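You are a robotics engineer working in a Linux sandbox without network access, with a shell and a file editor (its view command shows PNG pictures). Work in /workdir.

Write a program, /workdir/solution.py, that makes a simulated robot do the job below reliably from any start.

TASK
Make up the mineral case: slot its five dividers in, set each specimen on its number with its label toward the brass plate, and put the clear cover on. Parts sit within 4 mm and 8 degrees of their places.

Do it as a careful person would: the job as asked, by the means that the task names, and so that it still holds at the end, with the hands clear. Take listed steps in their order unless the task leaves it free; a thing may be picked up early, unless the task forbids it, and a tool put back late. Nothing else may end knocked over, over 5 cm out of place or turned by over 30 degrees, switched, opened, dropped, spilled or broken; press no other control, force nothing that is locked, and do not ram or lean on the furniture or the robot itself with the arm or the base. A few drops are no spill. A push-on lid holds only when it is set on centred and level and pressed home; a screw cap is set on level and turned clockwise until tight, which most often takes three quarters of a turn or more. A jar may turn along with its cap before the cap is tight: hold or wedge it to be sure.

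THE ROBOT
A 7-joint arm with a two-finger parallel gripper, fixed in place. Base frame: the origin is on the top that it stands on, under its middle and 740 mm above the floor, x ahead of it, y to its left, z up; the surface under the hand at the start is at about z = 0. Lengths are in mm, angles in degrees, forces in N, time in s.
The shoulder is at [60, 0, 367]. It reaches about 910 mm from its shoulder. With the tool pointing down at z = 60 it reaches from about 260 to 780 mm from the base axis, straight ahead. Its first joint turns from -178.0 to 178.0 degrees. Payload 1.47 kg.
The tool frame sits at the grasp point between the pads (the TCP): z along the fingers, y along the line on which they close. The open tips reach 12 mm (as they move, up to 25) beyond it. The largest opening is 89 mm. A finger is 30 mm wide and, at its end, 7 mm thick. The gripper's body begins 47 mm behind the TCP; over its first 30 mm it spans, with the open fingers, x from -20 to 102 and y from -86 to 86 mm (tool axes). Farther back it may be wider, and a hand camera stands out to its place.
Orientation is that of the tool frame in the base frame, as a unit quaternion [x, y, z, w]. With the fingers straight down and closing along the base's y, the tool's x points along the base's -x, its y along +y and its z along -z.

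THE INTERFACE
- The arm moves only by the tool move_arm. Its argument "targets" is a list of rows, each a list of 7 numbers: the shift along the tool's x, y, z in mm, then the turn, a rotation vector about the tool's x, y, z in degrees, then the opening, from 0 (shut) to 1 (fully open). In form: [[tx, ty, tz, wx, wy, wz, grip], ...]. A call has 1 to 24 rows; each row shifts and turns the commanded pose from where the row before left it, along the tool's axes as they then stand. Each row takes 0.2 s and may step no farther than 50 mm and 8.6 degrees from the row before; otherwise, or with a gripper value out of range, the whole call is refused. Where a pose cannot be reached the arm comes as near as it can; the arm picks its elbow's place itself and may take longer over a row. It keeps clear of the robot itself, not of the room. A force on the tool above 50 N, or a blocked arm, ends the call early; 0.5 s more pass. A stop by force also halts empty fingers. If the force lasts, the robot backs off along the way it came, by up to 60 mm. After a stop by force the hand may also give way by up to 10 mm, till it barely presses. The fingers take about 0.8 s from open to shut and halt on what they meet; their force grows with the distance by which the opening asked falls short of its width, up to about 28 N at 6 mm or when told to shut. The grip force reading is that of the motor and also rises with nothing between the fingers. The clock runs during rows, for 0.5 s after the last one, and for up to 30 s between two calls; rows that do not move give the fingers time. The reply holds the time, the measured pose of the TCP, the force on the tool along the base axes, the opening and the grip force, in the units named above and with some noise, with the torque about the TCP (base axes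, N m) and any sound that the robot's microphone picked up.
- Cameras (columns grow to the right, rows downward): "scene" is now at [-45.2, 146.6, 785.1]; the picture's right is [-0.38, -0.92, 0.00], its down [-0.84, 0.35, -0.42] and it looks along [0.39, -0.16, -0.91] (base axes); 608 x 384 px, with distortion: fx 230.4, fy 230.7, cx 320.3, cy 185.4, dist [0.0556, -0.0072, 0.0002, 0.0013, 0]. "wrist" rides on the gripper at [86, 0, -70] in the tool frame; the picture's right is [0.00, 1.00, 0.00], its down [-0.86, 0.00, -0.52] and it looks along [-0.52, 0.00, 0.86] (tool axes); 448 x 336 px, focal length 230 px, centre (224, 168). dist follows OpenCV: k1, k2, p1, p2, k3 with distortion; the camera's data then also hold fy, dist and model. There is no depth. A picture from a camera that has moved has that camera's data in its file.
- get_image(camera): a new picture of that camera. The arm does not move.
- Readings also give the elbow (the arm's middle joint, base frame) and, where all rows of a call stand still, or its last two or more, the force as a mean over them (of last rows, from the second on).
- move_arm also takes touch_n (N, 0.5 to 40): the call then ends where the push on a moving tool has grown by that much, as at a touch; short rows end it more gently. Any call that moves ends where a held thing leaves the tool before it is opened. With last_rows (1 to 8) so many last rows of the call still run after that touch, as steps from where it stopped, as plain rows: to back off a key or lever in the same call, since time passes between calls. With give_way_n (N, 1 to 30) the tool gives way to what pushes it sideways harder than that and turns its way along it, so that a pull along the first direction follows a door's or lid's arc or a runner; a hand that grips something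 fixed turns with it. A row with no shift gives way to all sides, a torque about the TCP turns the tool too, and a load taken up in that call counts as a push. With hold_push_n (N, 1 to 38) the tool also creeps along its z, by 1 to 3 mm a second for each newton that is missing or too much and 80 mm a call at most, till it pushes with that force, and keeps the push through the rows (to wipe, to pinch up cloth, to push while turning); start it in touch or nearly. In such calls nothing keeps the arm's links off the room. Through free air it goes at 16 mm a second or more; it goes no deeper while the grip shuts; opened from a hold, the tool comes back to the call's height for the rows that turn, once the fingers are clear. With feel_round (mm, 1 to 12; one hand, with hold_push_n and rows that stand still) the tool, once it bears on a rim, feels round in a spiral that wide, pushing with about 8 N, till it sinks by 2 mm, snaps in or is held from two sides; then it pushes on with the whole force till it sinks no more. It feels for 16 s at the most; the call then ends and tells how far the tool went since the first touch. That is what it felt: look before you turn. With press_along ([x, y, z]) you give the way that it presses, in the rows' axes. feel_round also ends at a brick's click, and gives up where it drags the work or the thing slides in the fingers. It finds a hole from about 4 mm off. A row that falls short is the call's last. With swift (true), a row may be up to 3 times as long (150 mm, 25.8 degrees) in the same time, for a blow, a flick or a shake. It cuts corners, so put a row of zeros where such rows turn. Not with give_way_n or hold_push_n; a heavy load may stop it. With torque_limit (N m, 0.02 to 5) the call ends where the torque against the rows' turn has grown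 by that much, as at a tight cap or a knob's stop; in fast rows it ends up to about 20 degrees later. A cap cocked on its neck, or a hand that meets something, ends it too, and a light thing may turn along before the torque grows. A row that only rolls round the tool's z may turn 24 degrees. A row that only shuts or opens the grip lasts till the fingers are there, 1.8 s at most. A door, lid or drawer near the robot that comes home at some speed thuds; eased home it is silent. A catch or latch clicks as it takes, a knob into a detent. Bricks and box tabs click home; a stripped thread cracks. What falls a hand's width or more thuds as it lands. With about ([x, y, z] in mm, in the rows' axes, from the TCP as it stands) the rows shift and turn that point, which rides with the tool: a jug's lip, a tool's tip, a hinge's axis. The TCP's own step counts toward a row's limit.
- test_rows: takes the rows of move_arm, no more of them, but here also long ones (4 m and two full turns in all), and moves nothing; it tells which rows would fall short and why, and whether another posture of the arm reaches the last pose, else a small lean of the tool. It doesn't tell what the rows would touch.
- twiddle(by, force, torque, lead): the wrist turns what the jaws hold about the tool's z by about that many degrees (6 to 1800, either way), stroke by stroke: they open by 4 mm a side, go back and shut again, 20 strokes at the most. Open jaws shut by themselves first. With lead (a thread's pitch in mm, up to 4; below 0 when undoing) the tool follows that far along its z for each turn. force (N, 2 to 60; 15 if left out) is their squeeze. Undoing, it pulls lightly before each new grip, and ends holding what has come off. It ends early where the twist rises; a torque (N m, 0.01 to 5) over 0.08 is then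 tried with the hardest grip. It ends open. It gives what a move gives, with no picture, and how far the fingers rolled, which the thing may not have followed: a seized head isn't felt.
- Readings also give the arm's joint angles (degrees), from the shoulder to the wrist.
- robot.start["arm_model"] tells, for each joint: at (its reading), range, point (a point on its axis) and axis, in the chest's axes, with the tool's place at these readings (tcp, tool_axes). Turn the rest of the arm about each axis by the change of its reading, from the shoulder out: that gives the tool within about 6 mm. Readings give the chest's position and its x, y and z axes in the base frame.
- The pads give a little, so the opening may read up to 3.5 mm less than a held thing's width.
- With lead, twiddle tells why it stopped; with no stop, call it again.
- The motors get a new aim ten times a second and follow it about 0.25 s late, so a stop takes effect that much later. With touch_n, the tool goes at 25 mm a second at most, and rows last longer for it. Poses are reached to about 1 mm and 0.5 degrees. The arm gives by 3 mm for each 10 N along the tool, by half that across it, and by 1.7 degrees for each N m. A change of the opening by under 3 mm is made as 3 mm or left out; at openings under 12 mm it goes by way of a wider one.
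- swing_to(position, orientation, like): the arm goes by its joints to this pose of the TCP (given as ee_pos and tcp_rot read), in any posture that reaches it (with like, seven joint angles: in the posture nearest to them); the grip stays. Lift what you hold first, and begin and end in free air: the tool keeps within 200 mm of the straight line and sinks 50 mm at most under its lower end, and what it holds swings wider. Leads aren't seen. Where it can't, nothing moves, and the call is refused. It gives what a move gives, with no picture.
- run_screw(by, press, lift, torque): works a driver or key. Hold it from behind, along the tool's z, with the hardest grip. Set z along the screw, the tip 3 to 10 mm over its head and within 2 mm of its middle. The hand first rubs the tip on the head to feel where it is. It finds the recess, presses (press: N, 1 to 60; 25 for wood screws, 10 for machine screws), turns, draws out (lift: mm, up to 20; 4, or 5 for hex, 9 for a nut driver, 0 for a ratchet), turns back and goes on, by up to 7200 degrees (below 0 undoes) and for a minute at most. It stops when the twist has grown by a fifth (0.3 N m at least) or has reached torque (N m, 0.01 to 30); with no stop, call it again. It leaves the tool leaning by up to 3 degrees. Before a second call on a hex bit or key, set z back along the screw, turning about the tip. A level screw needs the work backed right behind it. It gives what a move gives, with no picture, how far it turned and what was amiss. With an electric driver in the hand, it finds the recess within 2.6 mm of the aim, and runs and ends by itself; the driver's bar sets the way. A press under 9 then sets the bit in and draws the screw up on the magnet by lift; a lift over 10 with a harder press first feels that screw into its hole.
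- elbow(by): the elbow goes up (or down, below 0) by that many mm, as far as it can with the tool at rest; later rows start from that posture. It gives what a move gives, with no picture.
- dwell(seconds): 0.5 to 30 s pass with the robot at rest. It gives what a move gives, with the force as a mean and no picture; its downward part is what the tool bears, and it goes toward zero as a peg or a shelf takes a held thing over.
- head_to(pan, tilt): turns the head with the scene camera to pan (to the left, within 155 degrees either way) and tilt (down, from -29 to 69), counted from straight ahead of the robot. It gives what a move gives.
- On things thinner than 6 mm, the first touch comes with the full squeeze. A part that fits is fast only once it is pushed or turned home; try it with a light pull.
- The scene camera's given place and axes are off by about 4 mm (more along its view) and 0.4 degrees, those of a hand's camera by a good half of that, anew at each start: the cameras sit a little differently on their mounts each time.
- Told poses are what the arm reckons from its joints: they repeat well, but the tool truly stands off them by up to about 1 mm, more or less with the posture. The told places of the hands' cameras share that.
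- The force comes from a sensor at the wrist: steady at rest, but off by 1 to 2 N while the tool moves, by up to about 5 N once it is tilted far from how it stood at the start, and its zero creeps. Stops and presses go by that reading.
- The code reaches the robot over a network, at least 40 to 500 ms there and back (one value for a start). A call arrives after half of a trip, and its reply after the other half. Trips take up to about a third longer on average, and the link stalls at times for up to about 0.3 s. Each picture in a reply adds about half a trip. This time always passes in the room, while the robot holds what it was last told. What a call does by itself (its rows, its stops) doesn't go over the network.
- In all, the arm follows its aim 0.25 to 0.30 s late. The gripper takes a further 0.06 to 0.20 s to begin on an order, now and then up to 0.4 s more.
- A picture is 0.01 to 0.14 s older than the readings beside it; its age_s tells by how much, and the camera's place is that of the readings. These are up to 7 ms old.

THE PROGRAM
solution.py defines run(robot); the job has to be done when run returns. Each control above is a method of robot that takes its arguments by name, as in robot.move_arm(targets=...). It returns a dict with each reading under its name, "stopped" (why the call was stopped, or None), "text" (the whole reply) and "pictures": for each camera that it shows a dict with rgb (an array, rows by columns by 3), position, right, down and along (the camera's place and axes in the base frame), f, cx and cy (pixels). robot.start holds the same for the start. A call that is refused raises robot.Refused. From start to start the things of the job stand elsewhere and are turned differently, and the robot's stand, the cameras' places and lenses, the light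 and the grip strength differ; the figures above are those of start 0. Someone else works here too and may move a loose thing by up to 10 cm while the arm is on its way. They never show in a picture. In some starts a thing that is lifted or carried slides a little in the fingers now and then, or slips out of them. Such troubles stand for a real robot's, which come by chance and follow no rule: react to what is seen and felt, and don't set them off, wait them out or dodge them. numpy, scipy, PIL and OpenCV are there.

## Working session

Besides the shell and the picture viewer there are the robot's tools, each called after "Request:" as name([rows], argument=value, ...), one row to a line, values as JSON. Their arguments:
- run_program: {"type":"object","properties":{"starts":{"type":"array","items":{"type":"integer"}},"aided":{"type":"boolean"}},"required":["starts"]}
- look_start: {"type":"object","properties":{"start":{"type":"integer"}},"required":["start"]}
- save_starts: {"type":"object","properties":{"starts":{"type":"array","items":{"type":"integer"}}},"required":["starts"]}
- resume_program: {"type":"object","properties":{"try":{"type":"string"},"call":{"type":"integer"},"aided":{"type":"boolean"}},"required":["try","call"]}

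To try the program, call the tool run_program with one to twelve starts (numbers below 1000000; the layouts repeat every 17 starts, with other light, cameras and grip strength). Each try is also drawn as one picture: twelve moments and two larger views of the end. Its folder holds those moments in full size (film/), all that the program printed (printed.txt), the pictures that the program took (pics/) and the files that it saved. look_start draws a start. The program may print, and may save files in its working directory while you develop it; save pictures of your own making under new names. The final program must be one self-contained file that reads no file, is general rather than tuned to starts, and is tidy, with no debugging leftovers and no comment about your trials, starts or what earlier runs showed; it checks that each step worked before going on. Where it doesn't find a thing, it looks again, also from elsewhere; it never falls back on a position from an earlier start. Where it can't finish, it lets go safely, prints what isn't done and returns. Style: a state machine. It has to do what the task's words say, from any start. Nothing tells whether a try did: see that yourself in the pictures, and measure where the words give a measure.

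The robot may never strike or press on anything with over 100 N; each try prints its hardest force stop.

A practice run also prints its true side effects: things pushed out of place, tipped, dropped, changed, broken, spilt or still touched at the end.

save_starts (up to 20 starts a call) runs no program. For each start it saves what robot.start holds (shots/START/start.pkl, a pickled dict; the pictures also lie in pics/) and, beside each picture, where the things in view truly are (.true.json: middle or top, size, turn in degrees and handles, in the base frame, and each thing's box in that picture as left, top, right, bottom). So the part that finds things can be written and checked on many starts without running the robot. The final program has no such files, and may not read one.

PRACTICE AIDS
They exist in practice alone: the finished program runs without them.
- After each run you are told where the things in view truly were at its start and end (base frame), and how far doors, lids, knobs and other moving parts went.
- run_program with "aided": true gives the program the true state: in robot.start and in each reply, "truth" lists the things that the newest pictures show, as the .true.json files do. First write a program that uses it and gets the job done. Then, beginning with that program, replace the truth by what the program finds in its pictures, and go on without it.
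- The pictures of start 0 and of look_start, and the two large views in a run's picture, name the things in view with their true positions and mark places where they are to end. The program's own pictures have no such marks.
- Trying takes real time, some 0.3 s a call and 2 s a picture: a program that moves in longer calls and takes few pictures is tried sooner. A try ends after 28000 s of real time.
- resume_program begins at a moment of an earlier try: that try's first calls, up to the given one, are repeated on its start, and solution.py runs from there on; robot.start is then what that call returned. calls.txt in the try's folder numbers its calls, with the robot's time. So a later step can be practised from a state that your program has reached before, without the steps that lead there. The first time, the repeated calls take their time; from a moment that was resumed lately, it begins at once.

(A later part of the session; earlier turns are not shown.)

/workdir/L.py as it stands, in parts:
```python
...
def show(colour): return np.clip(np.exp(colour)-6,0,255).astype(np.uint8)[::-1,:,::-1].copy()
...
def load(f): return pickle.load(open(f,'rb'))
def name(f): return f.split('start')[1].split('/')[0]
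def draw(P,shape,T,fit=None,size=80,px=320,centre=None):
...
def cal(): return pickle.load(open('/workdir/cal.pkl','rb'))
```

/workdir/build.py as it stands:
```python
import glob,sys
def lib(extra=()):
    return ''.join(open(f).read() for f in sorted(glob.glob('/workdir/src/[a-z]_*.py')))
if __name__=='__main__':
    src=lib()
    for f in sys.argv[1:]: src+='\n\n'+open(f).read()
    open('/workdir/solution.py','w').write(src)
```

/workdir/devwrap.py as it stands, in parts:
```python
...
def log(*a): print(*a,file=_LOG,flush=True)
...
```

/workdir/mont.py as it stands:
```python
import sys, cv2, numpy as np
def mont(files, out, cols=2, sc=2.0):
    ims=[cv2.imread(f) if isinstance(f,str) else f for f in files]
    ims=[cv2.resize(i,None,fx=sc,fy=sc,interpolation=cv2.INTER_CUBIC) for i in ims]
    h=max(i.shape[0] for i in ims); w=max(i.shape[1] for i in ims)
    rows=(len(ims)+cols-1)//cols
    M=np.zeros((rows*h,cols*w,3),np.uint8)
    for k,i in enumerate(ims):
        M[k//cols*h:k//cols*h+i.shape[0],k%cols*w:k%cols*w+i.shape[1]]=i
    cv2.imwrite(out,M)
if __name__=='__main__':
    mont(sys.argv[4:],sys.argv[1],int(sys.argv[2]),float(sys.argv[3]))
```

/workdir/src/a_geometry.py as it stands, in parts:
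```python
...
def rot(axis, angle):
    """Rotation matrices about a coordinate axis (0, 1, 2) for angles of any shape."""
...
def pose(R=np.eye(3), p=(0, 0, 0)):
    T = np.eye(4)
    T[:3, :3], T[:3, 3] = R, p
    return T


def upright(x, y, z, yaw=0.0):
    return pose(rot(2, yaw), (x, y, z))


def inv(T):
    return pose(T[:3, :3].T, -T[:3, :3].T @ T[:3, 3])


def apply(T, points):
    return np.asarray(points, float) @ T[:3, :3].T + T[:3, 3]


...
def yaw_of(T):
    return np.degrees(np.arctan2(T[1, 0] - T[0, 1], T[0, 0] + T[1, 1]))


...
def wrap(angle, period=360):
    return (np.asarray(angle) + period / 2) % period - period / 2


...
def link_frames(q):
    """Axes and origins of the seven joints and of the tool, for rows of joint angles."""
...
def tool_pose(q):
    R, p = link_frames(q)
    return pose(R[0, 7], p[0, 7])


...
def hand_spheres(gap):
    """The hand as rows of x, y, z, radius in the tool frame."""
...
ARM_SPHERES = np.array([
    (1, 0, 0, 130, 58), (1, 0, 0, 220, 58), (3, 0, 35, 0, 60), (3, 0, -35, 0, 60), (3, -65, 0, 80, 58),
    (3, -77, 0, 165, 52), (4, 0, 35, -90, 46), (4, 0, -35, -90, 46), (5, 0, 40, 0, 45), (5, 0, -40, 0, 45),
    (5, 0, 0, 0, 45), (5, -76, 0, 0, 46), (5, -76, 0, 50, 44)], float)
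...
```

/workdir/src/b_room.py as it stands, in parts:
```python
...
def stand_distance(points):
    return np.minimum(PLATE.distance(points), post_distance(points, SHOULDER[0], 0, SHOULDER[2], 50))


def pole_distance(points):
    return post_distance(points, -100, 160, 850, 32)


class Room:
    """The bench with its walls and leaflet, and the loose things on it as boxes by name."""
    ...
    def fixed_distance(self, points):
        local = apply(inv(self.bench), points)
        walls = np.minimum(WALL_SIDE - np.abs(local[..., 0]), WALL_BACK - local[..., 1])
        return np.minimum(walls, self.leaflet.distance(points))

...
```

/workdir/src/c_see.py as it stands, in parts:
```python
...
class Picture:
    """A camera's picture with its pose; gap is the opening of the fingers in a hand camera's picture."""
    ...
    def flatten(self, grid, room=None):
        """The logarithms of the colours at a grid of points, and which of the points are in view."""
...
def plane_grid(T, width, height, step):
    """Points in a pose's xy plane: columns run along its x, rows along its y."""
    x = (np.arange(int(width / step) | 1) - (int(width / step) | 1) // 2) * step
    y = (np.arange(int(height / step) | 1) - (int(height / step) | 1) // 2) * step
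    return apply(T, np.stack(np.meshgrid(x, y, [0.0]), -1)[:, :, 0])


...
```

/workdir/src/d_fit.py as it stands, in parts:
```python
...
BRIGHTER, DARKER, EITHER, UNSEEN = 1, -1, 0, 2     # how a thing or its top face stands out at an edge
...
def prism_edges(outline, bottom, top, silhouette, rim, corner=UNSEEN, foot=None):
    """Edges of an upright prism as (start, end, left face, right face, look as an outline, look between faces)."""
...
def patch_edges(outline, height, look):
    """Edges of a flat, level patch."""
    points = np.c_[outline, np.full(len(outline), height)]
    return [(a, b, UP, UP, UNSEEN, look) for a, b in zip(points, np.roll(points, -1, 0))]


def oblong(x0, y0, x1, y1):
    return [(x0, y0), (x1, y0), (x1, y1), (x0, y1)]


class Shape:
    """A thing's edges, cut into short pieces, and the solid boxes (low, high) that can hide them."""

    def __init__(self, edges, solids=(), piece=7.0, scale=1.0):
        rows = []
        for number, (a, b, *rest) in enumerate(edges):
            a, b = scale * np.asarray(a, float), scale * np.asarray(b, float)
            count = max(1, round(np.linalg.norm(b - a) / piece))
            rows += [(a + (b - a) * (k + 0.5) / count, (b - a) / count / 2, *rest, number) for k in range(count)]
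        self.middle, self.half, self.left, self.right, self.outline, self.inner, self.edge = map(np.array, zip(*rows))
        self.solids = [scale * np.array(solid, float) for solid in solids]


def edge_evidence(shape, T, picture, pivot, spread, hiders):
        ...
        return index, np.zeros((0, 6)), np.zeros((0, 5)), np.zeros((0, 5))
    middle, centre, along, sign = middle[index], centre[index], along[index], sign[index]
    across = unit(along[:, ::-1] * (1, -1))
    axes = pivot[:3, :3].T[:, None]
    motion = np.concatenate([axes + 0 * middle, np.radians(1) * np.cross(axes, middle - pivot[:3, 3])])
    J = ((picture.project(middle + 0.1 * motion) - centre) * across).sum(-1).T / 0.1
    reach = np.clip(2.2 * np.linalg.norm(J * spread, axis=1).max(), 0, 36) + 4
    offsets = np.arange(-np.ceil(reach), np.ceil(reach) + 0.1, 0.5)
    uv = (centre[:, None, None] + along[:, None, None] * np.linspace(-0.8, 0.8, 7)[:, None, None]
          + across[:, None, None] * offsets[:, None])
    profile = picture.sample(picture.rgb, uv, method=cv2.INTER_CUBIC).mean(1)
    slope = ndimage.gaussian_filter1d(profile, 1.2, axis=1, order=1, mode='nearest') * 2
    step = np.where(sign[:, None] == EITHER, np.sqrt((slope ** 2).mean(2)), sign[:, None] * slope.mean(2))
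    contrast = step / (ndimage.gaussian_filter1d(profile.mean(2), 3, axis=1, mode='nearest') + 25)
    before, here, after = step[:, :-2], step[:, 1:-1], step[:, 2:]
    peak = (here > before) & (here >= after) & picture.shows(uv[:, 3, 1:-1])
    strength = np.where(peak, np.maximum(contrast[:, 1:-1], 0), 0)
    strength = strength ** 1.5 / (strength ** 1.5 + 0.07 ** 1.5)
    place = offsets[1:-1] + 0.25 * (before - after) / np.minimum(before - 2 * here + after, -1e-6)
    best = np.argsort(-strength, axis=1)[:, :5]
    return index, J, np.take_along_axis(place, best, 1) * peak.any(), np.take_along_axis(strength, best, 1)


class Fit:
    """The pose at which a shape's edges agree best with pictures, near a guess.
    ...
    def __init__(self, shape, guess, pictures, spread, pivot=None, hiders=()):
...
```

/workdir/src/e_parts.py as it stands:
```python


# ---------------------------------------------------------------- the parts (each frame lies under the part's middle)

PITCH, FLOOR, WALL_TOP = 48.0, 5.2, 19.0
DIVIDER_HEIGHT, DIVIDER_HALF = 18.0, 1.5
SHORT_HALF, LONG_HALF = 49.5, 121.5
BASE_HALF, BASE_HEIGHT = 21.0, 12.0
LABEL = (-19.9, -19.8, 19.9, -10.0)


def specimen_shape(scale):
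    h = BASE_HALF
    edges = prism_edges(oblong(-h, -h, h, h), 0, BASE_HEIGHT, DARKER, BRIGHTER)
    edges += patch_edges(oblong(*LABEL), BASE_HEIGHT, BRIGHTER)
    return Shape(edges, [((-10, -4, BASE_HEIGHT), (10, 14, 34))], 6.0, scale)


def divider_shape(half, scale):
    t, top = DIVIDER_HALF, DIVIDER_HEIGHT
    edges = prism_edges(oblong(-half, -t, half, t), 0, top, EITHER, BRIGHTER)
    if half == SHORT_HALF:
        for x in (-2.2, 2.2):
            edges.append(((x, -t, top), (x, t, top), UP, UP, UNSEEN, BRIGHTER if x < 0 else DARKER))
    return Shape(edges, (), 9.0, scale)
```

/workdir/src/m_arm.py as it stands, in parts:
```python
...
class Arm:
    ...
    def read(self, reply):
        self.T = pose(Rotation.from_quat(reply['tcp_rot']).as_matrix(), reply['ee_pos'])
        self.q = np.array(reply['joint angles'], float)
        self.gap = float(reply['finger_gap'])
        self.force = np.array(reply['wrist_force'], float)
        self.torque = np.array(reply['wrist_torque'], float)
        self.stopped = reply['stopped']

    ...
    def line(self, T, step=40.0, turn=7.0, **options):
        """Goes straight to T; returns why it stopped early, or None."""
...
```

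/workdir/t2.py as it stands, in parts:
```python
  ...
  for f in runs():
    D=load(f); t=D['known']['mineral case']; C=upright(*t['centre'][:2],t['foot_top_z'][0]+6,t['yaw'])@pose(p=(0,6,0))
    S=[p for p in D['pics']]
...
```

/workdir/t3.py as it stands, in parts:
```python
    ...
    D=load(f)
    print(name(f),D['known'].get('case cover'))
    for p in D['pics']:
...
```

View /workdir/view/a.png

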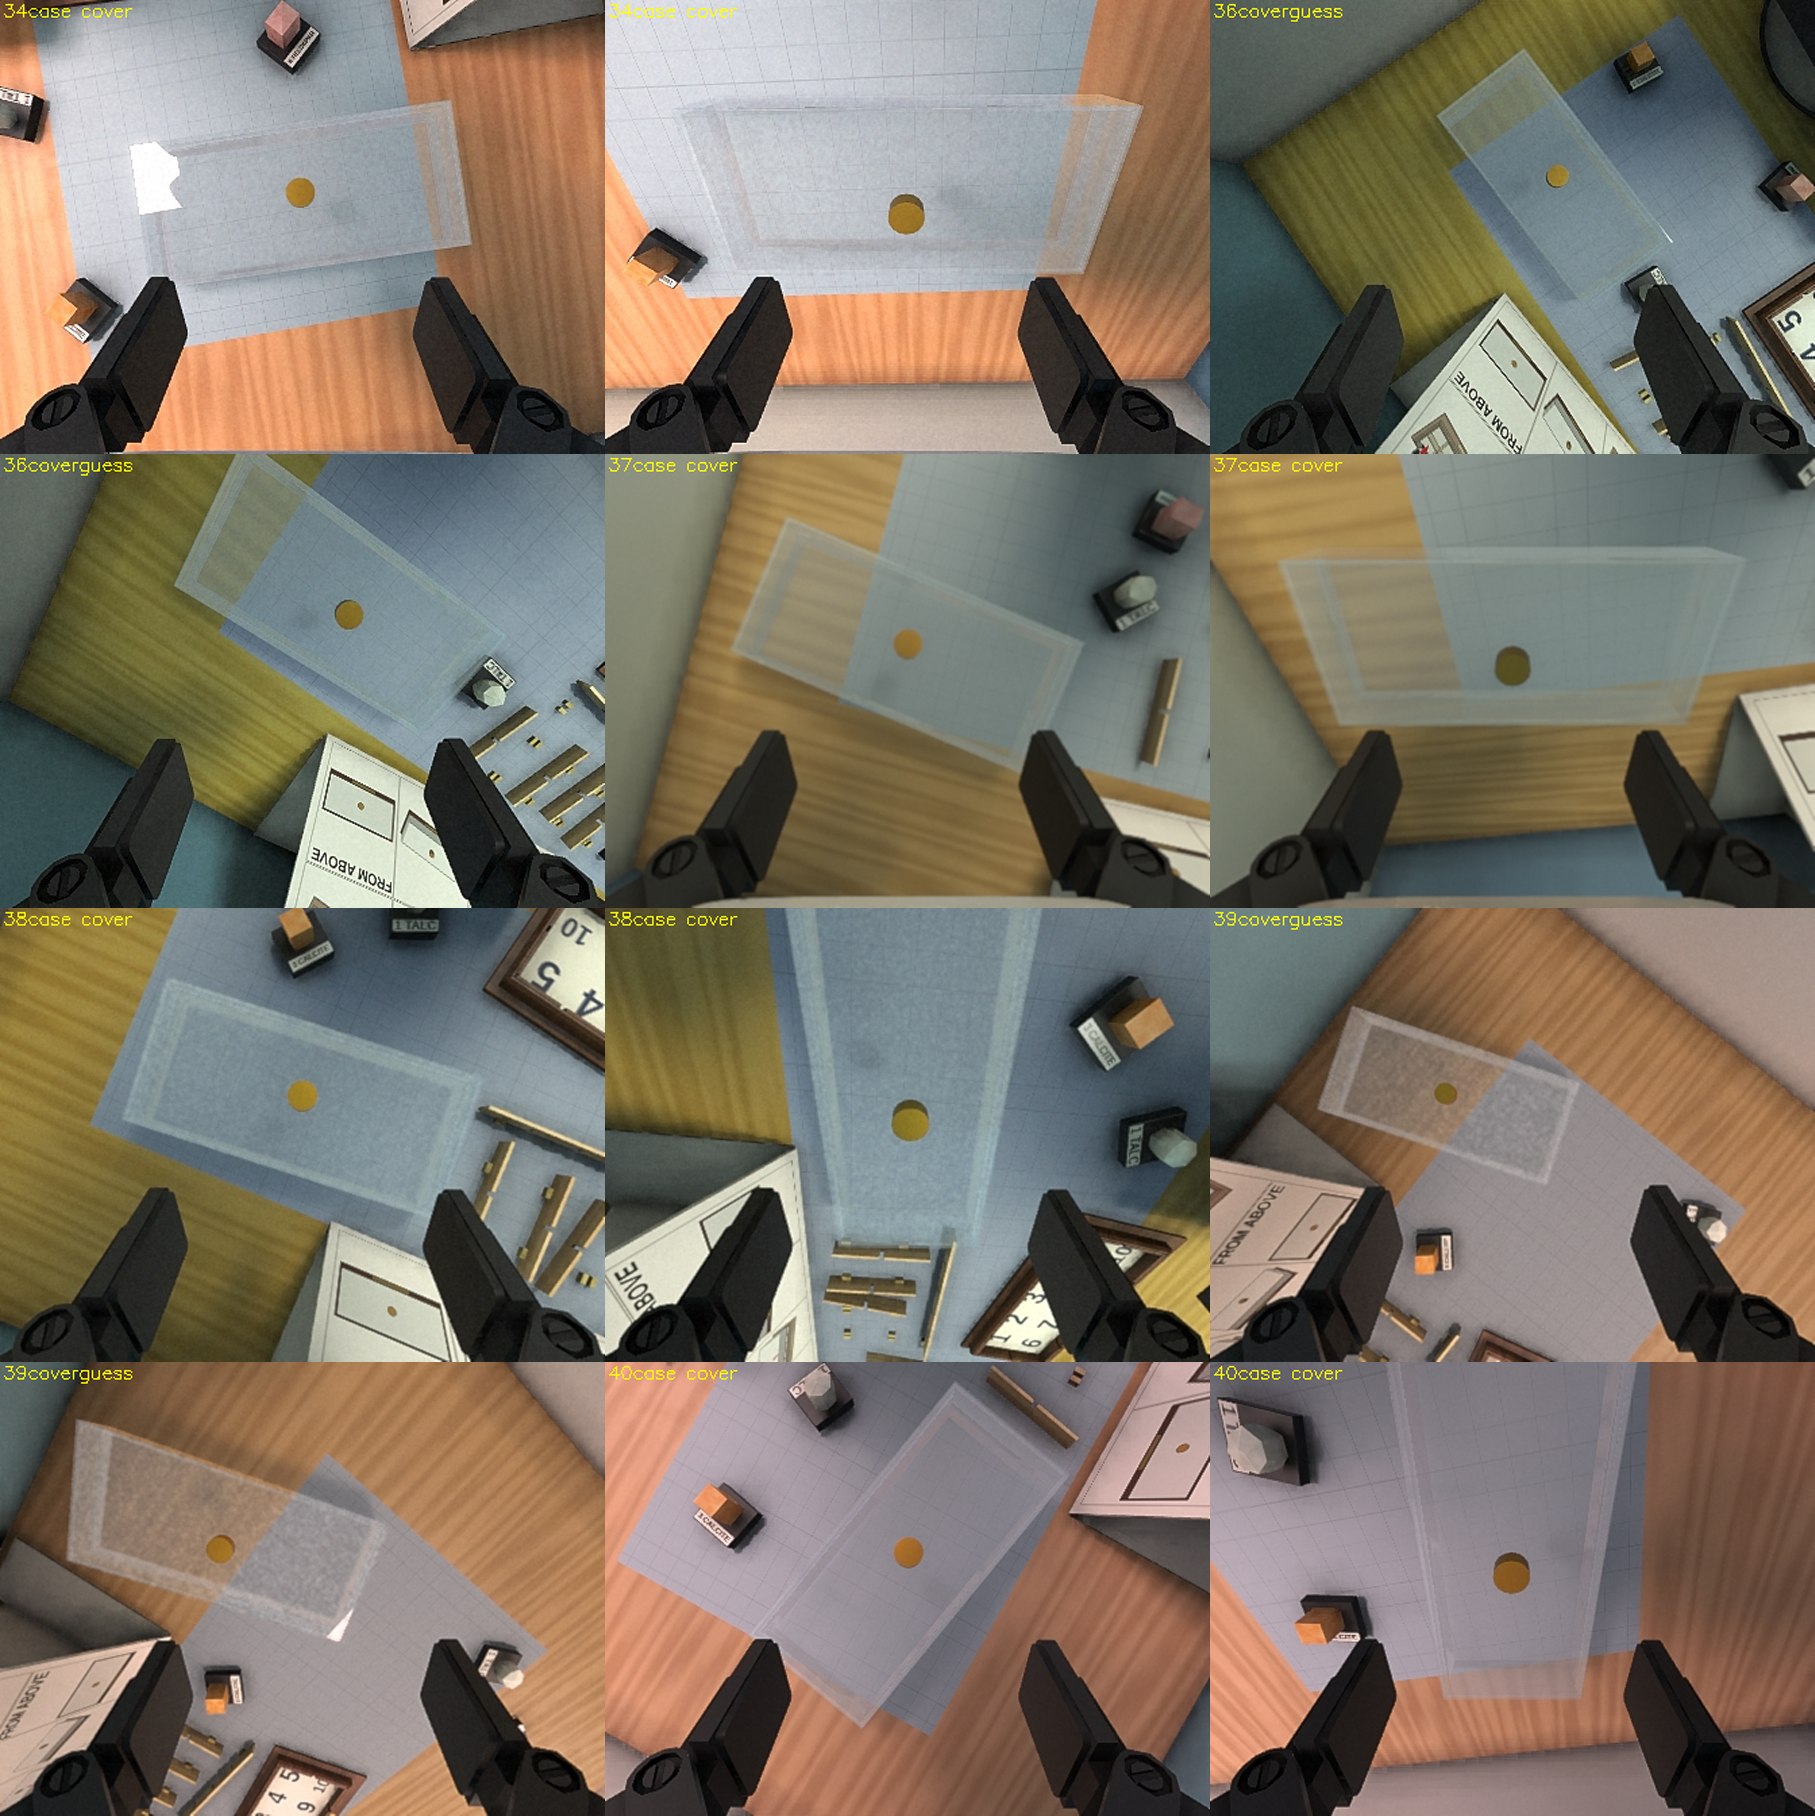

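```bash
cd /workdir && python3 - <<'E'
s=open('src/d_fit.py').read()
s=s.replace('''def __init__(self, edges, solids=(), piece=7.0, scale=1.0):
        rows = []''','''def __init__(self, edges, solids=(), piece=7.0, scale=1.0, contrast=0.07):
        self.contrast, rows = contrast, []''')
s=s.replace("0.07 ** 1.5)","shape.contrast ** 1.5)")
s=s.replace("np.linspace(-0.8, 0.8, 7)[:, None, None]","np.linspace(-0.9, 0.9, 11)[:, None, None]").replace("uv[:, 3, 1:-1]","uv[:, 5, 1:-1]")
s=s.replace('''def oblong(''','''def circle(radius, count=12):
    return radius / np.cos(np.pi / count) * rot(2, np.arange(count) * 360 / count)[:, :2, 0]


def oblong(''')
open('src/d_fit.py','w').write(s)
E
cat > t5.py <<'E'
from L import *
items=[]
for f,(M,C,s,corr) in cal().items():
    D=load(f); z=C[2,3]-FLOOR; t=D['known'].get('case cover')
    if t: items.append((upright(*t['centre'][:2],z,t['yaw']),[Picture(p['pic'],M,p['gap']) for p in D['pics'] if 'cover' in p['tag']]))
def shape(v):
    a,b,H,a2,b2,r,kh=v
    return Shape(patch_edges(oblong(-a,-b,a,b),H,EITHER)+patch_edges(oblong(-a2,-b2,a2,b2),0,EITHER)+prism_edges(circle(r),H,kh,EITHER,BRIGHTER)[0::3]+prism_edges(circle(r),H,kh,EITHER,BRIGHTER)[1::3],[],14.,contrast=.02)
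def score(v):
    sh=shape(v); F=[Fit(sh,X,Ps,(.8,.8,.4,0,0,.8)) for X,Ps in items]; return np.mean([f.quality for f in F]),np.median([f.move for f in F],0)
v=np.array([131.5,59.5,50,129.5,57.5,9,66]); 
for H in range(44,58,2): v[2]=H; print(H,score(v))
v[2]=max(np.arange(44,58,1.),key=lambda H:score(np.r_[v[:2],H,v[3:]])[0])
best=score(v)
for st in (1,.5,.25):
    for i in range(7):
        for sg in (1,-1):
            while True:
                w=v.copy(); w[i]+=sg*st; s=score(w)
                if s[0]>best[0]: v,best=w,s
                else: break
    print(v,best)
sh=shape(v); ims=[]
for X,Ps in items:
    F=Fit(sh,X,Ps,(.8,.8,.4,0,0,.8)); print(F.move,F.quality,F.doubt,[Fit(sh,X,[P],(.8,.8,.4,0,0,.8)).move[[0,1,5]] for P in Ps], [round(Fit(sh,X@upright(0,0,0,y),Ps,(.8,.8,.4,0,0,2)).quality,2) for y in (10,40,90,130)])
    ims.append(draw(Ps[1],sh,F.T,Fit(sh,F.T,Ps[1:],(.1,)*6),size=380,px=600))
mont(ims,'view/a.png',3,1)
E
time python3 t5.py
```

```text
44 (np.float64(0.45159411100029057), array([-0.51,  0.03, -1.7 , -0.  ,  0.  , -0.02]))
46 (np.float64(0.4862442098121049), array([-0.38,  0.04, -2.89,  0.  , -0.  ,  0.  ]))
48 (np.float64(0.472495221337686), array([-0.59,  0.04, -4.17, -0.  , -0.  ,  0.1 ]))
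50 (np.float64(0.3858973865582324), array([-1.33, -0.2 , -0.74, -0.  , -0.  ,  0.03]))
52 (np.float64(0.34139269886457463), array([-1.22, -0.38, -0.9 ,  0.  ,  0.  , -0.  ]))
54 (np.float64(0.32083875301086745), array([-0.51, -1.24, -0.32,  0.  ,  0.  , -0.01]))
56 (np.float64(0.31044814771567825), array([-0.48, -1.34, -0.82,  0.  ,  0.  , -0.03]))
[131.5  59.5  47.  129.5  57.5  11.   68. ] (np.float64(0.5221428200265817), array([-0.49,  0.04, -3.44, -0.  , -0.  ,  0.04]))
[131.   59.   47.5 129.5  57.   10.5  68. ] (np.float64(0.5587569855680176), array([-0.55,  0.09, -2.77, -0.  , -0.  ,  0.08]))
[130.5   59.    47.5  129.5   56.75  10.5   68.  ] (np.float64(0.5655821970741246), array([-0.49,  0.09, -2.49, -0.  , -0.  ,  0.03]))
[-0.67 -0.88 -2.04 -0.    0.    0.29] 0.5079217133978235 [0.06 0.04 0.09 0.   0.   0.03] [array([-0.64, -1.04,  0.03]), array([-0.65, -0.63,  0.37])] [np.float64(0.3), np.float64(0.18), np.float64(0.24), np.float64(0.19)]
[-0.67 -0.2  -3.48  0.   -0.    0.14] 0.4831578106003593 [0.07 0.05 0.09 0.   0.   0.04] [array([-0.74, -0.21,  0.08]), array([-1.9 , -1.15,  0.49])] [np.float64(0.22), np.float64(0.13), np.float64(0.13), np.float64(0.1)]
[ 0.2   0.15 -3.23 -0.    0.   -0.45] 0.6630844656353829 [0.08 0.04 0.1  0.   0.   0.03] [array([ 0.12,  0.15, -0.39]), array([ 0.28,  0.2 , -0.53])] [np.float64(0.28), np.float64(0.2), np.float64(0.24), np.float64(0.23)]
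[-0.5   1.17 -1.92 -0.   -0.   -0.22] 0.5573387200959824 [0.08 0.04 0.1  0.   0.   0.04] [array([-0.65,  0.78, -0.27]), array([-0.34,  1.59, -0.1 ])] [np.float64(0.26), np.float64(0.18), np.float64(0.19), np.float64(0.16)]
[ 0.16  0.83 -2.53  0.   -0.   -0.08] 0.7205943292687041 [0.06 0.04 0.09 0.   0.   0.03] [array([ 0.14,  0.74, -0.04]), array([ 0.13,  0.91, -0.11])] [np.float64(0.33), np.float64(0.18), np.float64(0.21), np.float64(0.18)]
[-0.48  0.03 -2.44 -0.    0.    0.41] 0.4613961434464952 [0.08 0.04 0.1  0.   0.   0.04] [array([-0.61,  0.37,  0.42]), array([-0.32, -0.21,  0.42])] [np.float64(0.46), np.float64(0.19), np.float64(0.17), np.float64(0.18)]
real	0m18.073s
user	0m35.484s
sys	0m0.108s
```

```bash
cd /workdir && cat > t6.py <<'E'
exec(open('t5.py').read().split('def shape')[0])
def q(edges,piece=14.,c=.02): 
    sh=Shape(edges,[],piece,contrast=c); return np.mean([Fit(sh,X,Ps,(.7,.7,0,0,0,.6)).quality for X,Ps in items])
for H in (41,43,44,45,46,48): print('top',H,[round(float(q(patch_edges(oblong(-131.5+d,-59.5+d,131.5-d,59.5-d),H,EITHER))),2) for d in (-1,0,1,2,3,4)])
print('foot',[round(float(q(patch_edges(oblong(-131.5+d,-59.5+d,131.5-d,59.5-d),0,EITHER))),2) for d in (-1,0,.5,1,1.5,2,2.5,3,4)])
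for kh in (62,64,66,68): print('knob',kh,[round(float(q(patch_edges(circle(r),kh,EITHER),c=.1)),2) for r in (9,9.5,10,10.5,11)])
E
time python3 t6.py
```

```text
top 41 [0.55, 0.61, 0.54, 0.51, 0.49, 0.37]
top 43 [0.48, 0.68, 0.54, 0.57, 0.51, 0.49]
top 44 [0.46, 0.63, 0.59, 0.58, 0.53, 0.53]
top 45 [0.46, 0.53, 0.66, 0.55, 0.56, 0.51]
top 46 [0.45, 0.49, 0.65, 0.55, 0.54, 0.52]
top 48 [0.42, 0.46, 0.56, 0.56, 0.55, 0.51]
foot [0.33, 0.36, 0.33, 0.34, 0.35, 0.35, 0.37, 0.43, 0.39]
knob 62 [0.24, 0.28, 0.33, 0.44, 0.51]
knob 64 [0.25, 0.3, 0.37, 0.57, 0.58]
knob 66 [0.25, 0.31, 0.42, 0.56, 0.5]
knob 68 [0.26, 0.33, 0.39, 0.45, 0.37]
real	0m6.212s
user	0m10.953s
sys	0m0.104s
```

```bash
cd /workdir
cat > t3.py <<'E'
from L import *
import re
ref=[];ok=[]
for d in sorted(glob.glob('runs/01*')):
    try: L=open(d+'/log.txt').read().split('\n')
    except: continue
    for l in L:
        m=re.search(r'\[(.*)\]',l)
        if m and 'swing refused' in l: ref.append(np.array(m.group(1).split(),float))
    try: rec=load(d+'/rec.pkl')
    except: continue
    for n,kw,o in rec:
        if n=='swing_to':
            if np.abs(np.array(kw['like'])-o['joint angles']).max()>8: print('dev',np.round(kw['like']),np.round(o['joint angles']),o['stopped'])
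            ok.append(o['joint angles'])
ok=np.array(ok); ref=np.array(ref)
def parts(q):
    R,p=link_frames(q); link=ARM_SPHERES[:,0].astype(int)
    P=np.einsum('nmij,mj->nmi',R[:,link],ARM_SPHERES[:,1:4])+p[:,link]
    H=hand_spheres(89); HP=np.einsum('nij,mj->nmi',R[:,7],H[:,:3])+p[:,7:]
    def d(A,ra,B,rb): return (np.linalg.norm(A[:,:,None]-B[:,None],axis=-1)-ra[:,None]-rb).min((1,2))
    r=ARM_SPHERES[:,4]
    return np.stack([d(HP,H[:,3],P[:,:2],r[:2]),d(HP,H[:,3],P[:,4:8],r[4:8]),d(P[:,8:],r[8:],P[:,:2],r[:2]),(stand_distance(HP)-H[:,3]).min(1),(stand_distance(P[:,5:])-r[5:]).min(1),(pole_distance(HP)-H[:,3]).min(1)],1)
for q,v in zip(ref,parts(ref)): print(q.round(0),v.round(0))
print(len(ok),np.sort(parts(ok),0)[:4].round(0)); print(ok.min(0),ok.max(0))
E
python3 t3.py; grep -h "NONE\|no free\|stopped" runs/01*/log.txt | cut -c1-120
```

```text
dev [ 42. -12.  14. 122. -25.  85. 121.] [ 34. -13.  19. 121. -22.  85. 122.] the arm was blocked; the commanded pose is now the measured one
dev [ 15.   4.  25. 107. -12.  98. 162.] [ 34. -13.  19. 120. -22.  85. 123.] the arm was blocked; the commanded pose is now the measured one
dev [-49.  -5.  20. 162.  -8.  23.  93.] [-41.  -5.  11. 162. -10.  23.  94.] None
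dev [  84.   -1.  -56.  173.   24.   21. -165.] [  74.   -1.  -46.  173.   25.   21. -166.] None
dev [ 51.  -5.  -3. 163. -25.  43. 159.] [ 42.  -5.   7. 163. -24.  43. 158.] None
dev [ 88.  -1.  -0. 174. 123. -23. -18.] [ 76.  -1.  12. 174. 123. -23. -18.] None
dev [-122.   -1.  -17.  148.   -2.   55.   89.] [-107.   -1.  -32.  148.   -2.   55.   89.] None
dev [-153.    8.   -2.  159.   11.   28.    9.] [-146.   -8.   -5.  158.    8.   42.   18.] the force on the tool passed its limit at 50 N (the readings are from after the stop); the commanded pose is now the measured one
[ -60.  -24.   55.  170. -136.  -27.  156.] [166.  93.  94.  51.  49. 243.]
[ -57.  -22.   49.  170. -138.  -25.  135.] [166.  95.  93.  42.  45. 246.]
[ -56.  -19.   45.  170. -140.  -25.  114.] [167.  95.  93.  41.  45. 257.]
[ -58.   16.   80.  170.  -32.   26. -138.] [259. 125. 134.  46.  70. 187.]
[ -88.   13.   80.  170.  -30.   27. -150.] [258. 125. 135.  49.  72. 254.]
[-30. -13.  47. 178.  32.  29.  -9.] [238. 125. 114.  52.  35. 273.]
[ -30.    6.   56.  168.  150.  -10. -117.] [190. 108. 105.  26.  39. 229.]
[ -63.  -26.   69.  167. -122.  -30.  111.] [177.  90. 107.  71.  71. 249.]
[ -60.  -26.   70.  166. -126.  -29.  138.] [179.  91. 109.  77.  77. 241.]
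[ -61.  -28.   73.  165. -127.  -30.  162.] [179.  90. 111.  72.  83. 239.]
[ 56.  26.   6. 156. -13. -32.  -6.] [297.  88. 182. 127. 124. 269.]
[ 86.  26.  -6. 156.  15. -31.   6.] [297.  89. 182. 129. 124. 240.]
438 [[173.  28.  95.  23.  27.  99.]
 [183.  48. 101.  23.  37. 121.]
 [195.  57. 117.  27.  38. 152.]
 [200.  58. 120.  28.  40. 183.]]
[-147.5  -58.   -74.9   45.7 -118.5  -79.7 -165.5] [113.5  72.4  66.7 177.2 123.4 100.9 170.6]
swing stopped: the arm was blocked; the commanded pose is now the measured one
stopped: the arm was blocked; the commanded pose is now the measured one
swing stopped: the arm was blocked; the commanded pose is now the measured one
stopped: the arm was blocked; the commanded pose is now the measured one
case NONE 3
gypsum specimen NONE 0
gypsum specimen NONE 0
side gypsum specimen NONE 0
side gypsum specimen NONE 0
feldspar specimen NONE 1
calcite specimen NONE 0
quartz specimen NONE 0
gypsum specimen NONE 3
topaz specimen NONE 0
feldspar specimen NONE 0
corundum specimen NONE 0
feldspar specimen NONE 0
calcite specimen swing stopped: the force on the tool passed its limit at 50 N (the readings are from after the stop); t
calcite specimen NONE 1
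```

```bash
cd /workdir && grep -l "blocked" runs/01*/log.txt; grep -n "blocked" runs/01*/trace.txt | cut -c1-220; grep -n "REFUSED" runs/01*/trace.txt | cut -c1-160 | sort | uniq | head -14
```

```text
runs/010_start35/log.txt
runs/010_start35/trace.txt:3:3 swing_to 8.0 [349.5, 232.9, 394.2] q [34, -13, 19, 121, -22, 85, 122] F [0.2, -0.1, -0.4] [-0.01, 0.0, -0.02] gap 88.9 0.1 the arm was blocked; the commanded pose is now the measured one 
runs/010_start35/trace.txt:5:5 swing_to 9.2 [349.2, 232.1, 394.3] q [34, -13, 19, 120, -22, 85, 123] F [-0.2, 0.4, -0.2] [-0.06, -0.04, 0.0] gap 88.9 0.1 the arm was blocked; the commanded pose is now the measured one 
runs/011_start34/trace.txt:14:   REFUSED swing_to it found no way there; nothing moved
runs/011_start34/trace.txt:15:   REFUSED swing_to it found no way there; nothing moved
runs/011_start34/trace.txt:16:   REFUSED swing_to it found no way there; nothing moved
runs/011_start36/trace.txt:58:   REFUSED swing_to it found no way there; nothing moved
runs/011_start39/trace.txt:36:   REFUSED swing_to it found no way there; nothing moved
runs/011_start39/trace.txt:37:   REFUSED swing_to it found no way there; nothing moved
runs/011_start39/trace.txt:38:   REFUSED swing_to it found no way there; nothing moved
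runs/011_start40/trace.txt:14:   REFUSED swing_to it found no way there; nothing moved
runs/011_start40/trace.txt:15:   REFUSED swing_to it found no way there; nothing moved
runs/011_start40/trace.txt:18:   REFUSED swing_to it found no way there; nothing moved
runs/011_start40/trace.txt:58:   REFUSED swing_to it found no way there; nothing moved
runs/011_start40/trace.txt:59:   REFUSED swing_to it found no way there; nothing moved
```

```bash
cd /workdir && cat runs/010_start35/trace.txt | cut -c1-200; cat > t3.py <<'E'
from L import *
D=load('runs/009_start35/pics.pkl'); room=Room(D['B']); print(apply(inv(D['B']),[0,0,0]),yaw_of(D['B']))
q=np.array([[34,-13,19,121,-22,85,122.]]); R,p=link_frames(q); link=ARM_SPHERES[:,0].astype(int)
P=np.einsum('nmij,mj->nmi',R[:,link],ARM_SPHERES[:,1:4])+p[:,link]
print(np.c_[P[0],apply(inv(D['B']),P[0])[:,:2],room.fixed_distance(P)[0]-ARM_SPHERES[:,4],pole_distance(P)[0]-ARM_SPHERES[:,4]].round(0)); print(D['start']['scene']['position'])
H=hand_spheres(89); HP=apply(tool_pose(q),H[:,:3]); print((room.fixed_distance(HP)-H[:,3]).min())
for s in range(17):
    st=load(f'shots/{s}/start.pkl'); print(s,np.round(st['pictures']['scene']['position']),st.get('head pan, tilt'),np.round(st['ee_pos']),np.round(st['joint angles']))
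E
python3 t3.py
```

```text
1 swing_to 3.4 [460.7, -124.3, 350.0] q [-111, -58, 67, 120, 52, 91, 121] F [0.2, 0.0, 0.0] [0.0, 0.01, -0.01] gap 88.9 0.0  
2 swing_to 5.4 [451.1, 125.9, 453.4] q [-50, -26, 59, 108, 11, 86, 130] F [-0.1, 0.2, 0.1] [-0.02, -0.01, -0.01] gap 88.9 0.1  
3 swing_to 8.0 [349.5, 232.9, 394.2] q [34, -13, 19, 121, -22, 85, 122] F [0.2, -0.1, -0.4] [-0.01, 0.0, -0.02] gap 88.9 0.1 the arm was blocked; the commanded pose is now the measured one 
4 get_image taken
5 swing_to 9.2 [349.2, 232.1, 394.3] q [34, -13, 19, 120, -22, 85, 123] F [-0.2, 0.4, -0.2] [-0.06, -0.04, 0.0] gap 88.9 0.1 the arm was blocked; the commanded pose is now the measured one 
6 get_image taken
[-216. -340.    7.] -90.0
[[  36.  -16.  494. -200. -304.  342.  133.]
 [  19.  -28.  581. -188. -321.  354.  132.]
 [   8.   26.  661. -242. -332.  298.   81.]
 [  64.  -17.  666. -199. -276.  341.  149.]
 [  93.   83.  700. -299. -247.  243.  118.]
 [ 145.  149.  684. -365. -195.  183.  161.]
 [ 169.  229.  641. -445. -171.  109.  200.]
 [ 224.  198.  671. -414. -116.  140.  249.]
 [ 219.  298.  611. -514. -121.   41.  271.]
 [ 282.  262.  644. -478.  -58.   77.  318.]
 [ 250.  280.  627. -496.  -90.   59.  293.]
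 [ 294.  339.  609. -555.  -46.   -1.  355.]
 [ 305.  317.  565. -533.  -35.   23.  359.]]
[  50.7 -649.7  715.7]
44.82124085117982
0 [-45. 147. 785.] [-22.4, 64.9] [196. 313. 271.] [  60.  -21.    7.  148.    3.   54. -116.]
1 [ 220. -649.  716.] None [ 500. -187.  289.] [ -6.   4. -17. 119.   2.  57. 156.]
2 [399. 650. 578.] None [123. 517. 338.] [ 78.   9.   6. 104.  -1.  67. -96.]
3 [400. 500. 556.] None [246. 395. 262.] [  59.   -2.    6.  130.    0.   52. -115.]
4 [ 220. -499.  715.] None [479.  13. 240.] [ -88.   39.   97.  132.  -45.   62. -144.]
5 [ 400. -499.  578.] None [402. 257. 269.] [  32.   -4.    5.  131.    0.   52. -143.]
6 [400. 499. 558.] None [258. 257. 303.] [  45.  -27.    7.  147.    4.   60. -131.]
7 [400. 499. 719.] None [526. -94. 234.] [ 14.   9. -26. 124.   5.  48. 165.]
8 [  50. -499.  554.] None [ 315. -302.  332.] [-56. -14.   6. 131.   2.  63. 129.]
9 [ 220. -500.  575.] None [522. -38. 235.] [  98.  -44.  -92.  123.  -50.   66. -149.]
10 [ 51. 649. 733.] None [461. 270. 321.] [  21.    3.   13.  115.   -1.   62. -145.]
11 [400. 500. 560.] None [151. 330. 239.] [  69.  -17.    6.  150.    2.   47. -107.]
12 [400. 650. 722.] None [211. 466. 313.] [  66.    5.    6.  114.   -0.   62. -108.]
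13 [ 400. -499.  556.] None [474. -71. 338.] [-99. -47.  70. 122.  44.  81. 135.]
14 [ 220. -650.  561.] None [459. -59. 318.] [-96. -52.  69. 127.  48.  82. 132.]
15 [400. 649. 717.] None [454. -92. 268.] [-103.  -55.   75.  132.   54.   77.  125.]
16 [400. 500. 715.] None [454.  84. 289.] [  89.  -33.  -70.  132.  -34.   65. -141.]
```

View /workdir/runs/010_start35/film.png

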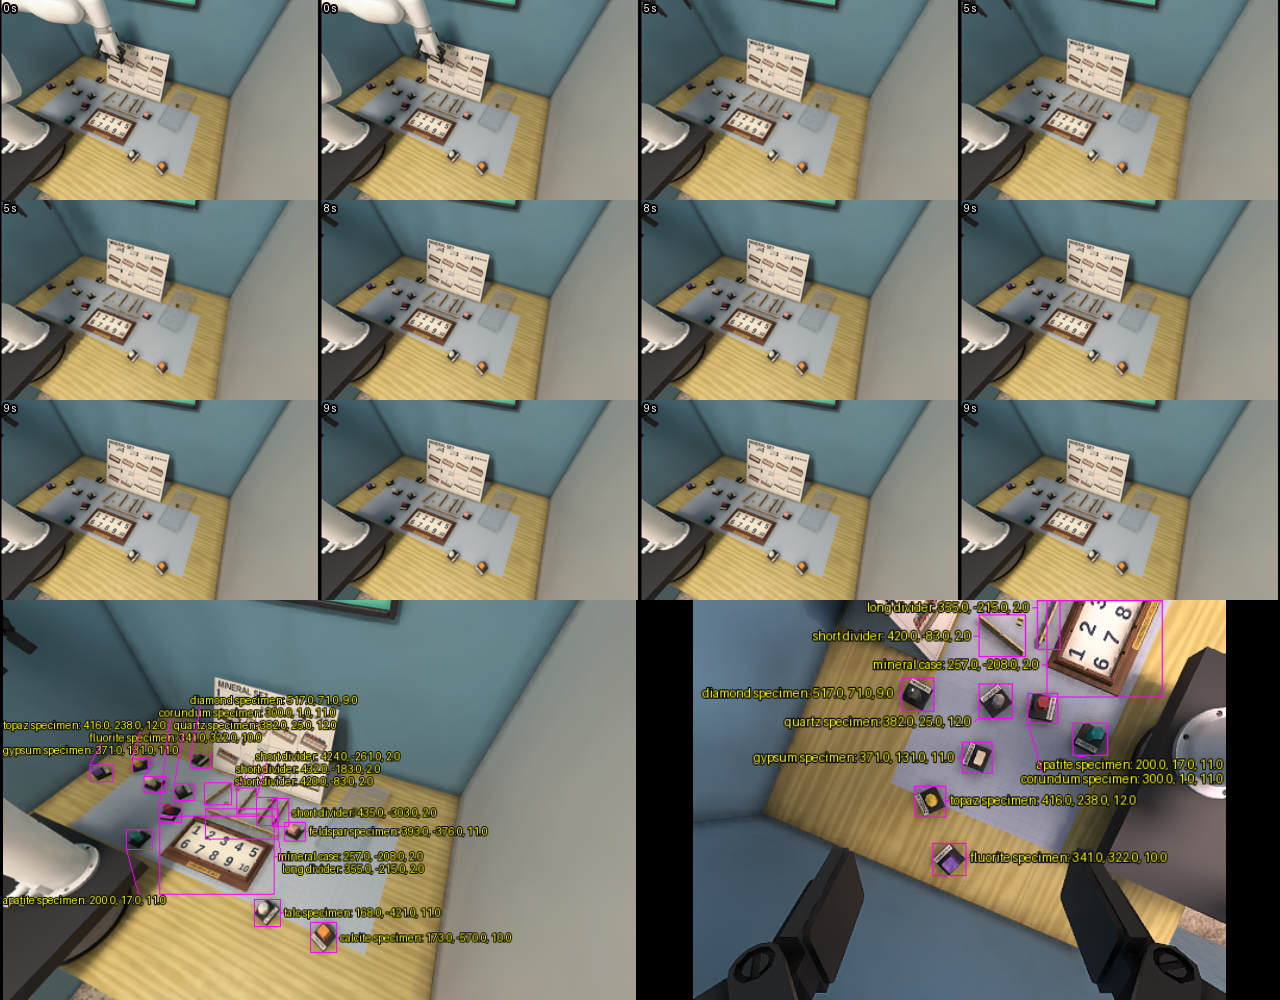

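```bash
cd /workdir && cat > t3.py <<'E'
from L import *
R=cal(); ims=[]
for f,(M,C,s,corr) in R.items():
    D=load(f); t=D['known'].get('mineral leaflet'); B=D['B']
    if t: print(name(f),t['size'],apply(inv(B),t['centre']).round(),wrap(t['yaw']-yaw_of(B),180).round(1),t['tilt'],t['foot_top_z'])
    try: rec=load(f.replace('pics','rec'))
    except: continue
    q=np.array([o['joint angles'] for n,kw,o in rec if 'joint angles' in o]); q=np.concatenate([np.linspace(a,b,20) for a,b in zip(q,q[1:])])
    Rr,p=link_frames(q); link=ARM_SPHERES[:,0].astype(int); P=np.einsum('nmij,mj->nmi',Rr[:,link],ARM_SPHERES[:,1:4])+p[:,link]
    print('   cam dist',(np.linalg.norm(P-D['start']['scene']['position'],axis=-1)-ARM_SPHERES[:,4]).min().round())
f=[f for f in R if name(f)=='35'][0]; M,C,s,corr=R[f]; D=load(f)
P=[Picture(p['pic'],M,p['gap']) for p in D['pics'] if p['tag']=='case']
a=show(P[3].flatten(plane_grid(C@pose(p=(0,-60,0)),150,50,.125))[0]); 
for x in range(-70,71,10): cv2.line(a,(int(600+x*8),0),(int(600+x*8),400),(0,255,255),1) if x%50==0 else None
for y in range(-80,-39,10): cv2.line(a,(0,int(200-(y+60)*8)),(60,int(200-(y+60)*8)),(0,255,255),1); cv2.putText(a,str(y),(60,int(200-(y+60)*8)),0,.4,(0,255,255))
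S=[p['pic']['rgb'][:,:,::-1].copy() for f in list(R)[:6] for p in load(f)['pics'] if p['tag']=='survey'][1::3]
mont(S,'view/b.png',3,1.2); mont([a,cv2.imread('view/b.png')],'view/a.png',1,1); im=cv2.imread('view/a.png'); cv2.imwrite('view/a.png',np.vstack([im[:400],im[806:]]))
E
python3 t3.py
```

```text
34 [410.0, 188.0, 259.0] [-23. 255. 129.] 0.5 0 [0.0, 259.0]
   cam dist 110.0
   cam dist 238.0
   cam dist 202.0
   cam dist 153.0
   cam dist 81.0
   cam dist 187.0
41 [390.0, 179.0, 246.0] [ 29. 262. 123.] -4.0 0 [-4.0, 242.0]
   cam dist 146.0
42 [407.0, 187.0, 257.0] [ 39. 237. 128.] -6.5 0 [-9.0, 248.0]
   cam dist 421.0
```

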